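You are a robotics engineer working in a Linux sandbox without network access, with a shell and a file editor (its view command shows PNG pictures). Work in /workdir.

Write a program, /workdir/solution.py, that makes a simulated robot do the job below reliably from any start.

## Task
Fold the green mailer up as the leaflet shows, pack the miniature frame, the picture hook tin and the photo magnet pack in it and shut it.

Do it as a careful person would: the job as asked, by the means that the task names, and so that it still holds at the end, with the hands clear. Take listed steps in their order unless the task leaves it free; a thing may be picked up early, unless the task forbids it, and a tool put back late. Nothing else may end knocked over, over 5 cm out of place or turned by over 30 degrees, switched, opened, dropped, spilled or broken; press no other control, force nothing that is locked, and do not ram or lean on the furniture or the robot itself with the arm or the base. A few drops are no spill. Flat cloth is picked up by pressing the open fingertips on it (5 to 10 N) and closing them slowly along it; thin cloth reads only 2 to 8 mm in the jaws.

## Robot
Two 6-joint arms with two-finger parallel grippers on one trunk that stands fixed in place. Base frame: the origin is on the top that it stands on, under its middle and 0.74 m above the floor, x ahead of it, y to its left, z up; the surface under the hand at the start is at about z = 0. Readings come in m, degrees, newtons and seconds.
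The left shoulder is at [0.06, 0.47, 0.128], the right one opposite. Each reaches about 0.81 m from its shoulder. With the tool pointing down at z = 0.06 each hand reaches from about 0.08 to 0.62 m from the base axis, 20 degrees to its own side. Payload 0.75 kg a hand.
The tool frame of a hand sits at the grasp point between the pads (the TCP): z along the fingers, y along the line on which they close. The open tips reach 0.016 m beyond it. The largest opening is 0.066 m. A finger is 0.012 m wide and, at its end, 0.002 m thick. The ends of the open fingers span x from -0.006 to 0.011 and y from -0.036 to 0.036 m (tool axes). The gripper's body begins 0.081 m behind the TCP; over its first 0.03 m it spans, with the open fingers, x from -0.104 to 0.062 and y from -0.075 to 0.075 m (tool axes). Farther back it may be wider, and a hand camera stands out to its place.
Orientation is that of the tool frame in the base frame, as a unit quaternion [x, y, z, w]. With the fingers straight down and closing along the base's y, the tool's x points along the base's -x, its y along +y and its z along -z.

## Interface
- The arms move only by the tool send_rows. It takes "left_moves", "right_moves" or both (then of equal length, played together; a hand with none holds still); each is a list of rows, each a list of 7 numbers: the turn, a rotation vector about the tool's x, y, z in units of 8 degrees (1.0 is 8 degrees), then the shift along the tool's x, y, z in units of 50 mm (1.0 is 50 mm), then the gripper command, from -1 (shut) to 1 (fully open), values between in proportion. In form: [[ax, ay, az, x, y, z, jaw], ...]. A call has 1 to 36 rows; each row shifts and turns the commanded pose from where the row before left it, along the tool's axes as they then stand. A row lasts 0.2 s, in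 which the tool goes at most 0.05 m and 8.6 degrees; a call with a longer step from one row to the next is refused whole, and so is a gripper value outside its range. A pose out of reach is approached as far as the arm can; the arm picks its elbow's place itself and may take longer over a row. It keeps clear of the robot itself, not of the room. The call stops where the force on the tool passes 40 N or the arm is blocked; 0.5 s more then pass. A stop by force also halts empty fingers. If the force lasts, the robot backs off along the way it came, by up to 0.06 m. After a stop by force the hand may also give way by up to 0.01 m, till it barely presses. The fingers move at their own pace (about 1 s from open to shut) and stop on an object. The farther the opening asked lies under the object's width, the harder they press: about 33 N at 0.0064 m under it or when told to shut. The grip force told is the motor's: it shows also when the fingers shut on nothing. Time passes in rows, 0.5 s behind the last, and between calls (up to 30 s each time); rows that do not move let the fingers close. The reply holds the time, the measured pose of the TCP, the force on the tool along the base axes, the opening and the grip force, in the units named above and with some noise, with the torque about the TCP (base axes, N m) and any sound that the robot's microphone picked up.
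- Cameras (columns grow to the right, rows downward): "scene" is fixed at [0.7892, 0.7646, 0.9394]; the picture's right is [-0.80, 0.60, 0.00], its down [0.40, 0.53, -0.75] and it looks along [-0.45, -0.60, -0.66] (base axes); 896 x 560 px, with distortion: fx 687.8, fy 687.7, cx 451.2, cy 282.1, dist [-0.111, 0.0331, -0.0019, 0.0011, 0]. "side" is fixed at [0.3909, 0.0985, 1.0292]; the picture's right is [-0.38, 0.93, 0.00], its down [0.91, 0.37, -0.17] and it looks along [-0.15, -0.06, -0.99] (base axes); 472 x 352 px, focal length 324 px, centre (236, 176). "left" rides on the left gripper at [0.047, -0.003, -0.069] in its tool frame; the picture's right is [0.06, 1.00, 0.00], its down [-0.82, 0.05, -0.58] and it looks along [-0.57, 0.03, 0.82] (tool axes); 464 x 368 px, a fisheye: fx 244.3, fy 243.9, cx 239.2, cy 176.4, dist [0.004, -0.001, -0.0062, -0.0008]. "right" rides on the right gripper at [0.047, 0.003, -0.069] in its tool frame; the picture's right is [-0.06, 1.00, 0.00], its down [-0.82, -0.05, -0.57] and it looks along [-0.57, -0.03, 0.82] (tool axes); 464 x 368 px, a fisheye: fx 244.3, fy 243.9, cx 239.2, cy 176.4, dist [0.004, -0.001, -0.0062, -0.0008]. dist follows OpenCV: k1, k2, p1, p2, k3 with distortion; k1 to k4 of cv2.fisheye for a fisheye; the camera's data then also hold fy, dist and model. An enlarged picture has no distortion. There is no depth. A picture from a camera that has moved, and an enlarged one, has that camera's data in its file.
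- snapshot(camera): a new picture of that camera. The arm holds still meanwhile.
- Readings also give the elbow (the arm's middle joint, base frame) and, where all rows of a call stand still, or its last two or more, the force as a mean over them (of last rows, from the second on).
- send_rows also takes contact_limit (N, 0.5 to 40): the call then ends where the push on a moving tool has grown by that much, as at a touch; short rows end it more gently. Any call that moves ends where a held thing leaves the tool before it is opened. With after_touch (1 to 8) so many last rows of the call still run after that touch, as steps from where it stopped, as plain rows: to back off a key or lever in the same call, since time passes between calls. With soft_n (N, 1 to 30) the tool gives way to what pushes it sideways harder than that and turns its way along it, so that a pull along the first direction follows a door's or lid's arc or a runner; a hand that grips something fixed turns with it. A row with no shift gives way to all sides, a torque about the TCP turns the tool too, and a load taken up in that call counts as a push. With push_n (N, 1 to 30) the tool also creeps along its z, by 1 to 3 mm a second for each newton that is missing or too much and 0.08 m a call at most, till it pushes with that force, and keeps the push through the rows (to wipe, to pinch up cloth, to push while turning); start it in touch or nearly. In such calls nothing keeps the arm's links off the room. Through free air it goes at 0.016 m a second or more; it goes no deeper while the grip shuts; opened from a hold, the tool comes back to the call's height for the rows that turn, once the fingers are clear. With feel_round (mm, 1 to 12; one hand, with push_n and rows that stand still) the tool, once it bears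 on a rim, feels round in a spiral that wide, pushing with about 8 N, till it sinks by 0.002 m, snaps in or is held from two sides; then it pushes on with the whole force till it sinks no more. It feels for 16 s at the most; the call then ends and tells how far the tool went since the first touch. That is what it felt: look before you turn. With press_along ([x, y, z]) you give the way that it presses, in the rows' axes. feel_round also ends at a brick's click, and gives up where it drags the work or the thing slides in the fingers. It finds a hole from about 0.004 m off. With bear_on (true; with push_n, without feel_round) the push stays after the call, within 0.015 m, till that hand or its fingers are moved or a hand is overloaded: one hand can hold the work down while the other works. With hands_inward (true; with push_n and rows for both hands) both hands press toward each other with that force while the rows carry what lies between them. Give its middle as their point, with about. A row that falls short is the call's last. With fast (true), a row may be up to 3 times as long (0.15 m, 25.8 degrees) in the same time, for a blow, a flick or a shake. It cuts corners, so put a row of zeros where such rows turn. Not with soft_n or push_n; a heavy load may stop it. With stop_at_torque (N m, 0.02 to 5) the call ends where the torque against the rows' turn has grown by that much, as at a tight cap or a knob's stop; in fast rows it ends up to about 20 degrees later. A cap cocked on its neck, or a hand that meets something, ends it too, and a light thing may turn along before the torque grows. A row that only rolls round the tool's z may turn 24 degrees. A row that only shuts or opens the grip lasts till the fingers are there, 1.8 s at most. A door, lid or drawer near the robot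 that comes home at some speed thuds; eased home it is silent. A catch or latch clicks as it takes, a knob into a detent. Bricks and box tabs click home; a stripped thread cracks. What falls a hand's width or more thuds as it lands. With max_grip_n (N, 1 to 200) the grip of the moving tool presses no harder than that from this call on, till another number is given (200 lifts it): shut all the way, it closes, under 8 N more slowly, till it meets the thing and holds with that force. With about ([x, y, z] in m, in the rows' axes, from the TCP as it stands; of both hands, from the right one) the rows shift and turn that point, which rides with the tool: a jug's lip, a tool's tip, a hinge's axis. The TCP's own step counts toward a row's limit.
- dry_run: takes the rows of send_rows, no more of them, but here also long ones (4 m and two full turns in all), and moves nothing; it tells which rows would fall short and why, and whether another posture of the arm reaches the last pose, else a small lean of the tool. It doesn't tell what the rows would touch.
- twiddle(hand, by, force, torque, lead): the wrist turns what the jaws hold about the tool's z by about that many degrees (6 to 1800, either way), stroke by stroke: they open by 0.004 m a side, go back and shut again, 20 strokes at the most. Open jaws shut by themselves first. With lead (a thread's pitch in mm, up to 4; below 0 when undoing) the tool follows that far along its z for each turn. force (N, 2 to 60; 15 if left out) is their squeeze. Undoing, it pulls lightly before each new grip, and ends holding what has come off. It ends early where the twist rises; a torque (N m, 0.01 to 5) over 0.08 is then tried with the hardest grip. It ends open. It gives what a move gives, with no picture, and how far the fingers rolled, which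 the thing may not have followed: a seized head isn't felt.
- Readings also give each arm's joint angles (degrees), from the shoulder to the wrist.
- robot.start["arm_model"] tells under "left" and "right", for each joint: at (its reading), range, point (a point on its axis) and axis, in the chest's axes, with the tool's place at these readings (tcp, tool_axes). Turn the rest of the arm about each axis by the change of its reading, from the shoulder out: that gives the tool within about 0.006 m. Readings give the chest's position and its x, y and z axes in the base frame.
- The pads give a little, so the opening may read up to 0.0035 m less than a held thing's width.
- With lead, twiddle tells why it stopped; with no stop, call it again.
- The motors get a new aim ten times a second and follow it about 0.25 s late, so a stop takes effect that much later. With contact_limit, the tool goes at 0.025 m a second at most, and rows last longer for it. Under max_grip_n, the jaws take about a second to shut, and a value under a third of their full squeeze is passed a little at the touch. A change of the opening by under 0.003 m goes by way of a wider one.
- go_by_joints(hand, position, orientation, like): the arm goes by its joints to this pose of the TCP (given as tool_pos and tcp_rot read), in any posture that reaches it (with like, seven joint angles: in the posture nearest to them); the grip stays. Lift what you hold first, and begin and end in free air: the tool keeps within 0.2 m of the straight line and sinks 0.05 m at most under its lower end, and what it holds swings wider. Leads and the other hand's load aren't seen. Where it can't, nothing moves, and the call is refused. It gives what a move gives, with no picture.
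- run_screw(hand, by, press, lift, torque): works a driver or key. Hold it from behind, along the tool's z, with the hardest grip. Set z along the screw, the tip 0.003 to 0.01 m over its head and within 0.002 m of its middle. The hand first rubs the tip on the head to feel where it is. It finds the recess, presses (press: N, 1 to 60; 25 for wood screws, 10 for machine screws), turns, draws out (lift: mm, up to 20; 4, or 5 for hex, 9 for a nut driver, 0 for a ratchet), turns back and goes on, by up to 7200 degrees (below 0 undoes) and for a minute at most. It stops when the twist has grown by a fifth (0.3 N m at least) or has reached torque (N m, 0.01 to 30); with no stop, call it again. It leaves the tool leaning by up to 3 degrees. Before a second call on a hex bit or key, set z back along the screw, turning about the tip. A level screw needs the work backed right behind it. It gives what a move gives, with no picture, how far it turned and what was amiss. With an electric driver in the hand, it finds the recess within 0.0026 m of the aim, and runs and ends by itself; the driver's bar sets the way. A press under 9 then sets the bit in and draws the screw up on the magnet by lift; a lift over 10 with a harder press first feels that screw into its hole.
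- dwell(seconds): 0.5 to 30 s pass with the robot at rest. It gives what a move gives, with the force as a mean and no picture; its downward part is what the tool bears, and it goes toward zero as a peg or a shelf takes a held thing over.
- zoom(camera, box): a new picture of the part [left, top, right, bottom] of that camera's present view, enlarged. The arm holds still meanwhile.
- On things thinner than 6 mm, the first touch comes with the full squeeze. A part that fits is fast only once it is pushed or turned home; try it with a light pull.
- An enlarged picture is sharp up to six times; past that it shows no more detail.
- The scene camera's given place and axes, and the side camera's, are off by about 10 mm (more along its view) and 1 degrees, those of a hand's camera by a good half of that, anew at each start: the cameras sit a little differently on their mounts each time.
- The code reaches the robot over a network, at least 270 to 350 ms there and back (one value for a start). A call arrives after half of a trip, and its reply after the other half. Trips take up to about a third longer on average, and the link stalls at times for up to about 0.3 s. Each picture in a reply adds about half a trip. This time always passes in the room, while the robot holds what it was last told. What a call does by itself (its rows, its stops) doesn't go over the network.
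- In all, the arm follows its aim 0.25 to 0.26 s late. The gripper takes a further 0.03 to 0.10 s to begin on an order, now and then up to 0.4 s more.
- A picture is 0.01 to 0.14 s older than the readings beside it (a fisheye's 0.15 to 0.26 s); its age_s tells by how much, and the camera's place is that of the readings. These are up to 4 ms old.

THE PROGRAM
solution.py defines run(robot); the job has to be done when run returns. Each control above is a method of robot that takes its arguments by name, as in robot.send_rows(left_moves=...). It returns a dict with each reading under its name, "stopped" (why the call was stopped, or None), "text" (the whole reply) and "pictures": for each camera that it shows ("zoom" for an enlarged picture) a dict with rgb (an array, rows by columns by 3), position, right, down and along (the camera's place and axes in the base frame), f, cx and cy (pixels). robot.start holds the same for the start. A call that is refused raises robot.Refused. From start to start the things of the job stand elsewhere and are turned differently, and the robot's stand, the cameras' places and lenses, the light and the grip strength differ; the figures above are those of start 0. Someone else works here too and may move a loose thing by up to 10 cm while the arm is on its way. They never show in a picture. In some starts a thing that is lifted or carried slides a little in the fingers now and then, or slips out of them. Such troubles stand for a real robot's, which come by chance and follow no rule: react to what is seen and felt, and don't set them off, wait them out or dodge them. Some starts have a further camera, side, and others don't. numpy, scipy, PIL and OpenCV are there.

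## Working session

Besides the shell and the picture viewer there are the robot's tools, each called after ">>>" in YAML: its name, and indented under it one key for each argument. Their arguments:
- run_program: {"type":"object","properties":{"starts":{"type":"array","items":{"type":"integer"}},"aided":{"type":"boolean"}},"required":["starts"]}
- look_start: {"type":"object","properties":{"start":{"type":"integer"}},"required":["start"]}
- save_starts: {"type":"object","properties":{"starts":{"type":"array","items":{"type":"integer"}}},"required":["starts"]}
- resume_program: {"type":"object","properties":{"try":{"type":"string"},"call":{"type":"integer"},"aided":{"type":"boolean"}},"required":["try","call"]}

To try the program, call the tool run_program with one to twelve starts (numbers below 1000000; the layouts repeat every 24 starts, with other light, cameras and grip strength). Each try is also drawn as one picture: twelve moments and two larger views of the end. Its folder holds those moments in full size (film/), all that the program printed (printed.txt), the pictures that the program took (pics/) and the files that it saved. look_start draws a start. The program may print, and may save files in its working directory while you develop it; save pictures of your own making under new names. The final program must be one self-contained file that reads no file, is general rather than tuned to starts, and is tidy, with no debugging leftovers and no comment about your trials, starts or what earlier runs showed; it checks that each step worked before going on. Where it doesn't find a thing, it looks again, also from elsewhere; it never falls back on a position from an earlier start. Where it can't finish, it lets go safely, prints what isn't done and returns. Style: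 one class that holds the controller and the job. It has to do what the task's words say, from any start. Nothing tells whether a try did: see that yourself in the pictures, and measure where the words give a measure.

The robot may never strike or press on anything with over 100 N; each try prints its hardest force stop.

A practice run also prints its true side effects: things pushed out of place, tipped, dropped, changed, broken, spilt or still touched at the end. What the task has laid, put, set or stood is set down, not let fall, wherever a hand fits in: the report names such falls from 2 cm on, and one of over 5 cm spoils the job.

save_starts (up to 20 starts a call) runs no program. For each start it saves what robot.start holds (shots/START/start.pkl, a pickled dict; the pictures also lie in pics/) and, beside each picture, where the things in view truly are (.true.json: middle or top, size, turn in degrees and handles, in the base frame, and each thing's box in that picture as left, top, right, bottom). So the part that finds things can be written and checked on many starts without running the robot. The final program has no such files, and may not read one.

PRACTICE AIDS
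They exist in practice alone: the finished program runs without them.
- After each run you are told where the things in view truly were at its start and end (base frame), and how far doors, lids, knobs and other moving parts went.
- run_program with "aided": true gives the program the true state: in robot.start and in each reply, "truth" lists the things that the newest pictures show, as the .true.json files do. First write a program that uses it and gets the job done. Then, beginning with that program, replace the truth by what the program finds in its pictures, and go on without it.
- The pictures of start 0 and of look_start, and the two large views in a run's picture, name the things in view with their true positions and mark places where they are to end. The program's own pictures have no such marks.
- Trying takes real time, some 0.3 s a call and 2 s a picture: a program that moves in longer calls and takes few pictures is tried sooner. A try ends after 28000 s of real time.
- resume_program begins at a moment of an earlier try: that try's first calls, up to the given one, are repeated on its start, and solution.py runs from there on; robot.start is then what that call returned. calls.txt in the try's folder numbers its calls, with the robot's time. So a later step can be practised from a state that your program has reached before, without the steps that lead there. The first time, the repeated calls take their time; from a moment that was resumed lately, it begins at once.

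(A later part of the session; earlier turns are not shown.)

```bash
cd /workdir && cat dev/job.py
```

```text
MOCK=None
def sweep(f,table,step=10):
    T=np.array(table,float); out=[f(*T[0])]
    for a,b in zip(T,T[1:]):
        n=max(1,int(np.ceil(abs(b[0]-a[0])/step))); out+=[f(*(a+(b-a)*i/n)) for i in range(1,n+1)]
    return out
def ang(s,n):
    for k,t in s.seen.items():
        if 'now' in t and short(k)==n: return t['now']
def up(s,h,z=150,v=0.18):
    a=s.at[h]; s.move(**{h:Pose([a.p[0],a.p[1],z/1000],a.R,a.jaw)},v=v)
def via(s,h,g):
    "poses to g: the tip goes straight, the wrist turns as its joints would"
    a=s.at[h]; q0=s.qd[h]; q=ik(h,g.p-g.R[:,2]*TIP,g.R)
    if q0[4]<0: q=(q*[1,1,1,1,-1,1]+[0,0,0,180,0,180]+180)%360-180
    n=int(abs(q-q0).max()/25)+1
    return [Pose(a.p+(g.p-a.p)*t,fk(h,q0+(q-q0)*t)[1],g.jaw) for t in np.arange(1,n+1)/n]
def go(s,**goals):
    P={h:via(s,h,g) for h,g in goals.items()}; s.fly(**P,v=.22,w=42)
def park(s,h,z=0.2):
    s.move(**{h:Pose([0.30,0.27*SIDE[h],z],frame((0,0,-1),x=(-1,0,0)),66)},v=.24,w=42)
def wtool(s,*a): return rz(-s.yaw)@tool(*a)
def drag(s,goal,n=8,z=120,**spots):
    s.sync(); spots=spots or dict(left=((10,82),wtool(s,20,95,0)),right=((0,-110),wtool(s,10,-95,180)))
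    at=lambda z:{h:s.pose((*p,z),R,0) for h,(p,R) in spots.items()}; go(s,**at(z)); s.fly(**at(16)); touch(s,n,**at(4)); goal=np.array(goal,float)
    for i in range(5):
        s.sync(); at=np.array([*s.O[:2],s.yaw])
        if len(spots)<2: goal=np.r_[goal[:2],s.yaw]
        if (abs(at-goal)<[.008,.008,3.5]).all(): break
        A=dict(s.at); L={h:s.M(A[h].p)/1000 for h in spots}; C=[at+(goal-at)*t*[1.05,1.05,1.25] for t in np.linspace(0,1,int(abs(goal-at)[2]/10)+2)]
        P=lambda h,c,f=(0,0): Pose(rz(c[2])@L[h]+[*c[:2],0],A[h].R,0,[*f,-n])
        s.move(**{h:[P(h,c,.15*n*unit((P(h,c).p-P(h,b).p)[:2]+1e-6)) for b,c in zip(C,C[1:])] for h in spots},v=.09); s.show('slide')
        if MOCK: MOCK(goal)
    s.fly(**{h:[Pose(s.here(h).p+[0,0,d/1000],s.at[h].R,0) for d in(4,30,z)] for h in spots}); s.show('slide')
def branch(s,h,g,sign):
    q=ik(h,g.p-g.R[:,2]*TIP,g.R)
    if sign<0: q=(q*[1,1,1,1,-1,1]+[0,0,0,180,0,180]+180)%360-180
    p,R=fk(h,q-s.dq[h]); s.call('go_by_joints',hand=h,position=p.tolist(),orientation=Ro.from_matrix(R).as_quat().tolist(),like=np.insert(q,2,0).tolist()); s.resync(h); log('branch',ri(q),ri(s.q(h)))
def brace(s,h,p,R,jaw=0,n=10,via=50):
    s.fly(**{h:s.pose((*p,via),R,jaw)}); s.move(**{h:s.pose((*p,14),R,jaw)}); touch(s,**{h:s.pose((*p,4),R,jaw)})
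    a=s.at[h]; s.brace=(h,a.p,a.R,jaw,n)
def away(s,h,z=130):
    s.move(**{h:[s.rel(h,(0,0,25),F=(0,0,0)),Pose([*s.at[h].p[:2],z/1000],s.at[h].R,s.at[h].jaw)]}); s.settle(h)
def prise(s,h,H,az,roll,name,L,tries=6,path=None):
    "lift the free edge L from hinge point H to 60 deg; returns table height as read"
    out=rz(az)[:,0]; off=np.array([0,33*np.cos(np.radians(roll)),0]); H=np.array([*H,0.]); D=0; zt=2
    P=lambda x,z,t,n=0,d=0: s.pose(H+(L+x)*out+[0,0,z],tool(t,az,roll),66,off,-n*out-[0,0,d])
    tip=lambda: s.M(s.here(h).p+s.here(h).R@off/1000)-H-L*out
    def push(t,N):
        nonlocal D,zt
        s.sync(); s.move(**{h:[P(5,18,t),P(4,10,t)]}); touch(s,3,**{h:P(4,zt-1,t)}); x0,zt=tip()@out,tip()[2]; a=ang(s,name); f0=s.r[h+"_force"][2]
        r=s.move(**{h:[P(x0,zt,t,0,D),P(0,zt,t,2,D),P(0,zt,t,N,D),P(0,zt,t,N,D)]},v=.02,raw=True); s.sync(); x,z=tip()@out,tip()[2]-zt
        log(f'   t{t} D{D} a{a} x0 {x0:.1f} z {zt:.1f} f0 {f0:.0f} x {x:.1f} dz {z:.1f} f{ri(rz(-s.yaw)@s.r[h+"_force"])}')
        if z>1.6: D+=3
        elif x>3 and x0-x<3:
            D-=3; s.move(**{h:[P(0,zt,t,N,D)]*2},raw=True); log(f'      again x {tip()@out:.1f} dz {tip()[2]-zt:.1f} f{ri(rz(-s.yaw)@s.r[h+"_force"])}')
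        return zt
    s.fly(**{h:[P(10,z,10) for z in(110,30)]})
    for i in range(tries):
        zt=push(8,5); s.move(**{h:P(0,zt+16,8)},v=.1,raw=True)
        zt=push(20,4.5)
        s.move(**{h:[P(x-L,zt+z,t,n) for x,z,t,n in path or[(r*np.cos(np.radians(a)),r*np.sin(np.radians(a)),t,n) for a,r,t,n in((13,L,20,4),(28,L-2,23,3),(42,L-7,26,2.5),(60,L-14,27,2))]]},v=.1,raw=True)
        if ang(s,name) is None: s.look('prise',h)
        s.show('prise')
        if ang(s,name)>(15 if path else 40): return zt
        s.fly(**{h:P(8,35,10)})
    raise RuntimeError('prise failed')
def scoop(s,h,H,az,roll,name,L):
    out=rz(az)[:,0]; off=np.array([0,33*np.cos(np.radians(roll)),0]); H=np.array([*H,0.])
    P=lambda x,z,t,n=0,d=0: s.pose(H+(L+x)*out+[0,0,z],tool(t,az,roll),66,off,-n*out-[0,0,d])
    s.move(**{h:[P(14,60,20),P(12,-10,22)]}); s.move(**{h:[P(-3,-10,22,2),P(-4,-10,22,3)]},v=.04,hold=1); s.show('under')
    s.move(**{h:[P(r*np.cos(np.radians(a))-L,r*np.sin(np.radians(a)),t,n) for a,r,t,n in((4,L-5,22,3),(15,L-6,22,3),(28,L-7,23,3),(42,L-10,26,2.5),(60,L-14,27,2))]},v=.08); s.show('scoop')
    return 0
def earpose(s,th,e,be=0,f=0,lead=0,jaw=0,v=16,r=48,lift=0):
    R,o,_=panels({'back':th,'bear+':e})['bear+']; G=ry(lead)@R@rz(be)@tool(90,90,180)
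    return s.pose(R@[-56.5-r,90+v,1.5]+o-G[:,2]*lift,G,jaw,F=(0,0,-f))
def flap(s,H,az,roll,width,zt=0):
    out=rz(az)[:,0]; sg=np.cos(np.radians(roll)); H=np.array([*H,1.5])
    return lambda th,r,t,j,k=0: s.pose(arc(H,out,r,th)+arc((0,0,0),out,-2,th+90)+[0,0,zt],tool(t,az,roll),j,(0,sg*j/2,0),arc((0,0,0),out,k*(0.42*th+7)*width*0.0135/r,th+90))
def ear0(s):
    for h in HANDS: s.settle(h)
    s.sync(); go(s,left=s.pose((-60,160,130),tool(15,90,0),66),right=s.pose((-85,-20,130),tool(24,-20,-90),0))
    if abs(s.O[0]-0.305)>0.015: drag(s,(0.305,-0.135),z=50,right=((-80,-20),tool(24,-20,-90)))
    brace(s,'right',(-95,-20),tool(24,-20,-90)); s.show('held')
    zt=prise(s,'left',(-97,90),90,0,'bear+',53.8); f=flap(s,(-97,90),90,0,66,zt)
    s.move(left=sweep(f,[(60,40,27,66,1),(88,40,25,60,1),(35,40,25,60,0)],15)+[f(35,70,25,60)]); away(s,'left',110); away(s,'right',110); s.mark('eared')
def wallF(th,r,w):
    M=0.0025*(0.42*th+7)+np.interp(th,[130,140,150,165],[0,.25,.75,1.1]); a=np.radians(min(th+22,180))
    return M/r*1000*np.array([-w*np.sin(a),0,np.cos(a)])
def creep(s,h,name,p,th,goal,other=None):
    for i in range(10):
        s.call('dwell',seconds=2); f=s.r[h+'_force'][2]; log(f'   creep cmd {th} a {ang(s,name)} f {f:.0f} tip {s.M(s.here(h).p).round(1)}')
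        if (ang(s,name) or 0)>=goal: break
        if f<24: th+=min(4,(27-f)/2.5); s.move(**{h:[p(th)]},v=.04)
    return th
def back(s):
    Rh=tool(12,-90,-90)
    s.sync(); go(s,left=s.pose((-60,300,220),tool(25,65,0),30),right=s.pose((10,-200,110),Rh,0)); branch(s,'left',s.pose((-60,280,200),tool(30,60,180),30),-1)
    brace(s,'right',(10,-190),Rh,n=6); s.sync()
    s.fly(left=[earpose(s,0,48,-12,jaw=36,lift=100),earpose(s,0,46,-12,jaw=36,lift=50)]); s.sync()
    s.move(left=[earpose(s,0,48,-12,jaw=30,lift=25),earpose(s,0,52,-12,jaw=16)],v=.08)
    s.move(left=[earpose(s,0,52,-12)],hold=3); s.show('pinch')
    O,yaw=s.O,s.yaw
    def f(th,*a,**k): s.O,s.yaw=O,yaw; return earpose(s,th,*a,r=np.interp(th,[45,128],[48,43]),**k)
    T=[(0,52,-12,0,0),(45,35,8,1.5,14),(88,5,22,2,10),(128,-20,22,4,5),(150,-38,17,3,0)]
    s.move(left=sweep(f,T[:4]),v=.07); s.show('128'); Rp=tool(25,-132,-152+s.yaw); O2,yaw2=s.O,s.yaw
    def p(th,k=1,gap=3,r=62): s.O,s.yaw=O2,yaw2; return s.pose(arc((-56.5,10,1.5),(-1,0,0),r,th)+arc((0,0,0),(-1,0,0),-gap,th+90),Rp,0,F=k*wallF(th,r,-1))
    s.move(right=[s.rel('right',(0,0,30),F=(0,0,0)),s.pose((-10,-230,70),Rh,0),s.pose((-70,-200,80),tool(15,-132,-152+s.yaw),0),s.pose((-55,10,80),Rp,0),p(128,0,15)]); s.settle('right')
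    A=sweep(f,T[3:],5); s.move(left=A,right=[p(t) for t in np.linspace(128,152,len(A))],v=.04); s.show('150')
    c=f(158,-45,17,jaw=18); c.R=A[-1].R
    s.move(left=[c],right=[p(153)],v=.04,hold=2); creep(s,'right','back',p,153,153); s.look('press',at=(-30,20,60),size=220); s.show('press')
    s.move(left=[f(150,-38,17,jaw=18)]+[f(150,-38,17)]*4,right=[p(152,.5)],v=.05); s.show('again')
    s.move(left=[f(140,-34,18,2),f(128,-28,22,3),f(128,-28,22,3),f(128,-28,22,3)],right=[p(143,.2),p(128,0,15),s.pose((-60,-60,90),Rp,0),s.pose((-60,-220,110),tool(10,-120,-120),0)],v=.12)
    s.move(left=sweep(f,[(128,-28,22,3),(95,-25,22,0)],15),v=.1); s.move(left=[f(95,-25,22,jaw=30)]*4+[f(95,-25,22,jaw=30,lift=70)],v=.1); s.look('free',at=(-60,20,60),size=220); s.show('free')
    s.move(left=s.pose((-60,290,190),tool(40,70,180),0),right=s.pose((60,-200,130),tool(10,-45,-45),0)); branch(s,'left',s.pose((-20,280,200),tool(25,90,0),0),1); s.mark('back')
def front0(s,over=False):
    Rh=tool(35,82,0)
    for h in HANDS: s.settle(h)
    s.sync(); go(s,left=s.pose((-15,20,110),Rh,0),right=s.pose((135,-45,110),tool(10,0,0),66))
    brace(s,'left',(-15,15),Rh,via=30); s.show('held')
    zt=(scoop if over else prise)(s,'right',(56.5,-45),0,0,'front',71); f=flap(s,(56.5,-45),0,0,183,zt)
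    s.move(right=sweep(f,[(70,56,25,60,1),(98,56,25,50,1),(40,56,25,50,0)],15)+[f(40,85,20,50)],v=.12); away(s,'right',110); away(s,'left',110); s.show('front0'); s.mark('front0')
def front(s,Y=30):
    Rh=tool(35,82,0)
    s.sync(); go(s,left=s.pose((-25,150,130),Rh,0),right=s.pose((70,-60,130),tool(10,0,0),60))
    drag(s,(0.277,-0.118),z=45,left=((-20,122),Rh)); s.fly(right=s.pose((130,Y-10,100),tool(10,0,0),60))
    brace(s,'left',(-28,120),Rh,via=40); s.show('held')
    def f(th,r,t,j,k): g=flap(s,(56.5,Y),0,0,183)(th,r,t,j); g.F=rz(s.yaw)@wallF(th,r,1)*k; return g
    T=[(30,58,15,60,0),(60,56,20,60,1),(90,56,24,50,1),(120,58,24,40,1),(135,58,24,36,1),(147,60,24,34,1)]
    s.move(right=[f(30,90,12,60,0)]+sweep(f,T[:4]),v=.1); s.show('120')
    s.move(right=sweep(f,T[3:]),v=.05); creep(s,'right','front',lambda t:f(t,60,24,34,1),147,155); s.show('dwelt')
    s.move(right=sweep(f,[(152,60,24,34,.5),(140,56,24,36,.2),(85,55,24,50,0),(70,55,24,50,0),(70,90,12,50,0)],15)); away(s,'right',120); s.look('free',at=(0,0,60),size=220); s.show('free'); away(s,'left'); s.mark('front')
def ear(s,g,w):
    "g: side, w: +1 front, -1 back"
    h=HANDS[g<0]; name='fb'[w<0]+'ear'+'+-'[g<0]; s.sync(); lam=np.tan(np.radians(90-(ang(s,'front' if w>0 else 'back') or 75)))
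    def P(u,v,z,jaw=66,k=0,l=1):
        "pushing finger at u toward the middle, v outward from the ear's hinge"
        R=tool(55 if w>0 else np.interp(z,[30,44],[66,73]),90*g,90); n=np.array([-w*v,-g*u,0])/np.hypot(u,v)
        return s.pose((w*(56.5-u+l*lam*z),g*(90+v),z),R,jaw,(0,-np.sign(R[0,1])*w*jaw/2,0),k*n)
    s.fly(**{h:[P(30,130,100),P(12,90,40),P(12,60,32)]})
    s.move(**{h:[P(12,18,30),P(36,25,30),P(50,33,30,52),P(58,35,30,40)]},v=.08); s.show('unbent')
    s.fly(**{h:[P(45,45,30),P(40,72,34),P(-28,72,34)]})
    s.move(**{h:[P(-28,35,30),P(-5,35,30),P(10,32,30,66,.3),P(24,24,30,66,.6),P(33,12,32,66,.8),P(37,-2,36,66,1),P(36,-16,41,66,1),P(32,-27,44,66,1)]},v=.08); s.look(name,at=(56*w,90*g,40),size=130); s.show('swept '+name)
    s.move(**{h:[P(20,-27,44,40,0,.6),P(8,-27,44,16,0,.3),P(5,-27,44,4,0,0)]},v=.04,hold=2); s.show('squeezed')
    s.move(**{h:[P(23,-27,44,20,0,0),P(43,-27,44,40,0,0),P(43,-27,44,40,0,0),P(43,-3,44,40,0,0),P(43,45,44,40,0,0),P(43,90,60,66,0,0)]},v=.1); s.show('rest')
def leave(s,h):
    g=SIDE[h]; s.move(**{h:[s.rel(h,(0,0,25),F=(0,0,0)),s.pose((0,g*40,90),rz(-s.yaw)@s.at[h].R,0),s.pose((20,g*130,140),rz(-s.yaw)@s.at[h].R,0)]}); s.settle(h)
def ears(s,g):
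    h,o=HANDS[g<0],HANDS[g>0]; R=tool(25,-g*65,0 if g<0 else 180); s.sync()
    if not s.brace:
        go(s,**{o:s.pose((10,-g*60,140),R,0)}); brace(s,o,(5,-g*25),R,via=60)
    branch(s,h,s.pose((70,200*g,150),tool(55,90*g,90),66),-1)
    ear(s,g,1); ear(s,g,-1); s.move(**{h:s.pose((0,230*g,170),tool(40,90*g,90),66)}); s.look('ears',at=(0,60*g,40),size=160); s.show('ears')
    branch(s,h,s.pose((0,230*g,150),tool(10,90*g,90-90*g),66),1); s.mark('ears'+'+-'[g<0])
def chain(phi,d,k=.51,top=90):
    "point d along the inner wall when it points phi above the outward level"
    a=min(top,k*phi); b=(a+phi)/2; e=lambda t:np.array([np.cos(np.radians(t)),np.sin(np.radians(t))])
    return np.array([93.2,1.5])+71.1*e(a)+6.9*e(b)+d*e(phi)
def side(s,g):
    h=HANDS[g<0]; roll=90-90*g; sg=g; n='+-'[g<0]
    def Q(y,z,t,jaw,finger,F=(0,0)): return s.pose((14,g*y,z),tool(t,90*g,roll),jaw,(0,finger*sg*jaw/2,0),(0,g*F[0],F[1]))
    if g>0: prise(s,h,(8,93.2*g),90*g,roll,'outer'+n,149.3,path=[(*(chain(a,d)-[93.2,0]),t,k) for a,d,t,k in((12,71,20,4),(26,69,23,3),(45,63,26,2),(70,56,27,1))])
    else:
        s.sync(); s.fly(**{h:[Q(252,110,20,66,1),Q(252,30,30,66,1),Q(252,9,30,66,1)]}); B=s.brace; o,p,R,j,N=B; O,yaw=s.O,s.yaw
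        T=rot(rz(s.yaw)[:,0],10*g); c=s.W((0,-95*g,0)); s.move(**{o:Pose(c+T@(p-c),T@R,0,(0,0,-2))},w=12,raw=True); s.look('tipped',at=(0,100*g,20),size=240); s.show('tipped'); s.O,s.yaw=O,yaw
        s.move(**{h:Q(232,9,30,66,1)},v=.06); s.move(**{h:[Q(*chain(14,64),30,66,1),Q(*chain(26,64),30,66,1)],o:[Pose(c+T@(p-c),T@R,0,(0,0,-2)),Pose(p,R,0,(0,0,-N))]},v=.08,w=12,raw=True); s.brace=B; s.show('under')
        s.move(**{h:[Q(*chain(a,d),27,66,1) for a,d in((45,60),(70,56))]},v=.1)
    s.move(**{h:[Q(*chain(a,50),27,66,1) for a in range(85,135,15)]},v=.1); s.look('raised',at=(0,100*g,60),size=160); s.show('raised')
    s.fly(**{h:[Q(*chain(a,50),27,66,1) for a in(100,70)]+[Q(200,130,27,66,1),Q(225,140,27,66,-1)]}); s.look('rest',at=(0,100*g,60),size=160); s.show('rest')
    C=lambda a,d,t: Q(*(chain(a,d,.7,84)+[3*np.sin(np.radians(a)),-3*np.cos(np.radians(a))]),t,66,-1)
    s.move(**{h:[Q(220,80,30,66,-1)]+[C(a,56,30) for a in range(45,140,15)]},v=.1); s.show('135')
    s.move(**{h:[C(150,56,28),C(165,55,25),C(180,54,22)]},v=.05); s.look('over',at=(0,80*g,60),size=160); s.show('180')
    s.move(**{h:[C(195,54,19),C(210,54,16)]},v=.04); s.show('210')
    insist(s,h,[Q(97,z,t,j,1,(0,-2)) for z,t,j in((28,12,52),(20,10,44),(17,8,36),(17,6,30))],v=.03); s.show('down')
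    s.move(**{h:[Q(97,17,4,26,1,(0,-1))]}); insist(s,h,[Q(90,17,2,0,0)],hold=6); s.shown={}; s.show('shut')
    for j,z,f in((7,11,10),(8,8,10),(9,5,10),(10,5,12)):
        r=s.move(**{h:[Q(90,z,2,j,0,(0,-f))]},hold=5); s.shown={}; s.show('press')
        if 'click' in r['text']: break
    z=s.M(s.here(h).p)[2]; s.move(**{h:[Q(90,z,-3,9,0,(0,-3))]},raw=True); insist(s,h,[Q(90,z,-3,0,0,(0,-3))],hold=2,raw=True); s.shown={}; s.show('clicked'); s.mark('side'+n)
def insist(s,h,path,**k):
    for i in range(3):
        r=s.move(**{h:path},**k)
        if 'held thing' not in (r['stopped'] or ''): return r
        path=path[-1:]
def carry(s,h,goal):
    s.sync(); at=np.array([*s.O[:2],s.yaw]); A=s.here(h); L=s.M(A.p)/1000
    s.move(**{h:[Pose(rz(c[2])@L+[*c[:2],0],rz(c[2]-s.yaw)@A.R,0,(0,0,-3)) for c in np.linspace(at,goal,4)[1:]]},v=.1); s.show('slide')
    if MOCK: MOCK(goal)
    a=s.at[h]; s.brace=(h,a.p,a.R,0,7)
def unbrace(s):
    o=s.brace[0]; g=SIDE[o]; s.sync(); R=rz(-s.yaw)@s.at[o].R; p=s.M(s.at[o].p); j=26*(p[2]>20 or abs(p[1])>70)
    s.move(**{o:s.rel(o,(0,0,0),jaw=j,F=(0,0,0))},hold=2,raw=True); s.fly(**{o:[s.rel(o,(0,0,110-p[2])),s.pose((max(30,p[0]+20),g*220,150),R,j)]})
def pack(s):
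    a=s.at['right']; s.brace=('right',a.p,a.R,0,3)
    h='left'; unbrace(s); park(s,'right')
    for i,n in enumerate(('miniature frame','picture hook tin','photo magnet pack')):
      for k in range(3):
        s.call('snapshot',camera='scene')
        t=s.truth[n]; c=np.array(t['centre']); d=c-[.06,.47,0]; az=np.degrees(np.arctan2(d[1],d[0])); az+=(t['yaw']-az+90)%180-90
        G=lambda z,j,R=tool(12,az,-90): Pose([*c[:2],z/1000],R,j); B=lambda x,z,j: s.pose((x,0,z),tool(12,0,-90),j); held=lambda: s.r['left_gripper_width']>.04
        go(s,left=G(110,66)); s.fly(left=G(40,66)); s.move(left=G(10,66),v=.08); s.move(left=G(10,0),hold=2); s.shown={}; s.show('grip')
        s.fly(left=G(105,0)); s.sync()
        if held(): go(s,left=s.pose((20,140,105),tool(12,0,-90),0))
        if held(): s.fly(left=[B(15,100,0),B(-6,85,0)])
        if not held(): s.move(left=s.rel(h,(0,0,0),jaw=66)); continue
        z=8+16*i
        s.move(left=B(-7,z+8,0),v=.12); s.move(left=B(-7,z-1,0),v=.04,hold=1); s.show('set'); s.move(left=B(-7,z-1,66),hold=1); s.fly(left=[B(-5,90,66),B(20,125,66),s.pose((30,150,130),tool(12,0,-90),66)]); s.look(n,at=(0,0,30),size=150); log(s.truth[n]); break
    s.fly(left=s.pose((30,230,170),tool(10,90,0),40)); s.mark('packed')
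def clamp(s,h):
    g=SIDE[h]; s.sync(); P=lambda z,j,f=0: s.pose((56.5,45*g,z),tool(0,0,90-90*g),j,F=(0,0,-f))
    go(s,**{h:P(125,24)}); s.fly(**{h:P(90,24)}); s.move(**{h:P(38,24)},v=.1); insist(s,h,[P(38,0)],hold=3,raw=True); s.move(**{h:P(38,0,6)},raw=True)
    a=s.at[h]; s.brace=(h,a.p,a.R,0,6); s.shown={}; s.show('clamp')
def tuck(s):
    clamp(s,'right'); s.sync(); O,yaw=s.O,s.yaw
    def P(th,lead=0,jaw=0,y=58,psi=0):
        s.O,s.yaw=O,yaw; R,o,_=panels({'back':90,'lid':psi,'tuck':th})['tuck']
        return s.pose(R@[-236-20,y,1.5]+o,ry(lead)@R@tool(90,90,180),jaw)
    go(s,left=s.pose((0,200,200),tool(30,90,0),40)); branch(s,'left',P(0,0,40,130),-1)
    s.fly(left=P(0,0,40,100)); s.move(left=P(0,0,40),v=.1); insist(s,'left',[P(0)],hold=3); s.show('pinch')
    s.move(left=sweep(P,[(0,0),(60,8)])); s.show('60'); s.move(left=sweep(P,[(60,8),(114,22)])); s.look('twist',at=(-40,40,160),size=160); s.show('112')
    s.move(left=sweep(P,[(114,22),(60,0)])); s.move(left=P(60,0,40),hold=1); s.fly(left=P(60,0,40,170)); s.show('rest'); s.mark('tuck')
def wing(s,g):
    h=HANDS[g<0]; s.sync(); lam=np.tan(np.radians((ang(s,'lid') or 0)+(ang(s,'back') or 90)-90)); name='wing'+'+-'[g<0]
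    def P(u,v,jaw=66,l=1,z=130):
        R=tool(73,90*g,90); return s.pose((-56.5+u+l*lam*(z-72),g*(82+v),z),R,jaw,(0,np.sign(R[0,1])*jaw/2,0))
    if g<0: go(s,**{h:s.pose((0,200*g,170),tool(30,90*g,90-90*g),66)}); branch(s,h,P(30,130),-1)
    else: go(s,**{h:P(30,130)})
    s.fly(**{h:[P(30,90),P(30,60)]})
    s.move(**{h:[P(30,35),P(60,40),P(72,42,52),P(76,42,44)]},v=.08); s.show('unbent')
    s.fly(**{h:[P(60,55),P(50,85),P(-20,85)]})
    s.move(**{h:[P(-20,42),P(5,42),P(22,38),P(36,28),P(43,13),P(44,-3),P(39,-18),P(32,-30)]},v=.08); s.look(name,at=(-30,80*g,120),size=150); s.show('swept '+name)
    s.move(**{h:[P(20,-30,40,.6),P(8,-30,16,.3),P(4,-30,4,0)]},v=.04,hold=2); s.show('squeezed')
    s.move(**{h:[P(23,-30,24,0),P(45,-30,50,0),P(45,-30,54,0),P(45,-3,54,0),P(45,55,54,0),P(45,110,66,0)]},v=.1); s.look(name,at=(-30,80*g,120),size=150); s.show('rest')
    branch(s,h,s.pose((30,230*g,170),tool(10,90*g,90-90*g),66),1); s.mark(name)
def ridge(s,psi,th,dt,dl=None,gap=0,side=20,Y=-15):
    e=lambda a:np.array([np.sin(np.radians(a)),0,np.cos(np.radians(a))]); c=np.array([-56.5,Y,72.3])+108.7*e(psi)
    f=c+dt*e(psi+th)-1.5*e(psi+th+90); co=np.cos(np.radians(th))
    dl=min(dl or 99,-dt*co+np.sqrt((dt*co)**2+63**2-dt**2)); b=c-dl*e(psi)-(1.5+gap)*e(psi+90); j=np.linalg.norm(f-b); y=e(max(80,np.degrees(np.arctan2(*(f-b)[[0,2]])))); b=f-j*y
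    z=rot(y,side)@np.cross([0,1,0],y); return s.pose((f+b)/2,frame(z,y=-y),min(66,np.linalg.norm(f-b)))
def shut(s):
    h='right'; unbrace(s); Rb=tool(55,135,0); go(s,left=s.pose((-100,150,110),Rb,0)); s.fly(left=[s.pose((-90,10,62),Rb,0),s.pose((-72,-5,58),Rb,0)]); s.move(left=s.pose((-58,-10,58),Rb,0),v=.04); s.look('open',at=(-20,0,120),size=220); s.show('open'); p0,t0=(ang(s,'lid') or 0),ang(s,'tuck') or 57; O,yaw=s.O,s.yaw
    def P(*a,**k): s.O,s.yaw=O,yaw; return ridge(s,*a,**k)
    g=P(p0,t0,48); go(s,right=Pose(g.p-g.R[:,2]*.06,g.R,66)); s.fly(right=Pose(g.p-g.R[:,2]*.02,g.R,66))
    for T in([(p0,t0),(25,70),(40,82)],[(40,82),(46,95)],[(46,95),(48,108),(50,116)],[(50,116),(57,116)],[(57,116),(62,112)]):
        s.move(right=[P(*(np.array(T[i])*(1-u)+u*np.array(T[i+1])),48,45) for i in range(len(T)-1) for u in(.5,1)],v=.05,w=20); s.look(str(T[-1]),at=(10,0,100),size=160); s.shown={}; s.show(str(T[-1]))
    s.mark('entered'); s.sync()
    def L(psi,x,t,f=0):
        R=ry(t)@rx(20)@tool(0,0,180); return s.pose(np.array([-56.5,-15,72.3])+ry(psi)@[-1.5,0,x],R,66,(0,33,0),(0,0,-f))
    s.move(right=[L(64,64,15),L(70,64,5),L(78,64,0)],v=.05,w=20); s.look('78',at=(10,0,80),size=160); s.show('78')
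    s.move(right=[L(86,64,0),L(92,64,0,3)],v=.05,w=20,hold=2); s.look('92',at=(10,0,80),size=160); s.show('92')
    s.fly(right=[s.rel(h,(0,0,60),F=(0,0,0)),s.rel(h,(0,-150,90),F=(0,0,0))]); s.look('free',at=(10,0,80),size=160); s.show('free'); s.call('dwell',seconds=10); s.look('free',at=(10,0,80),size=160); s.show('free')
```

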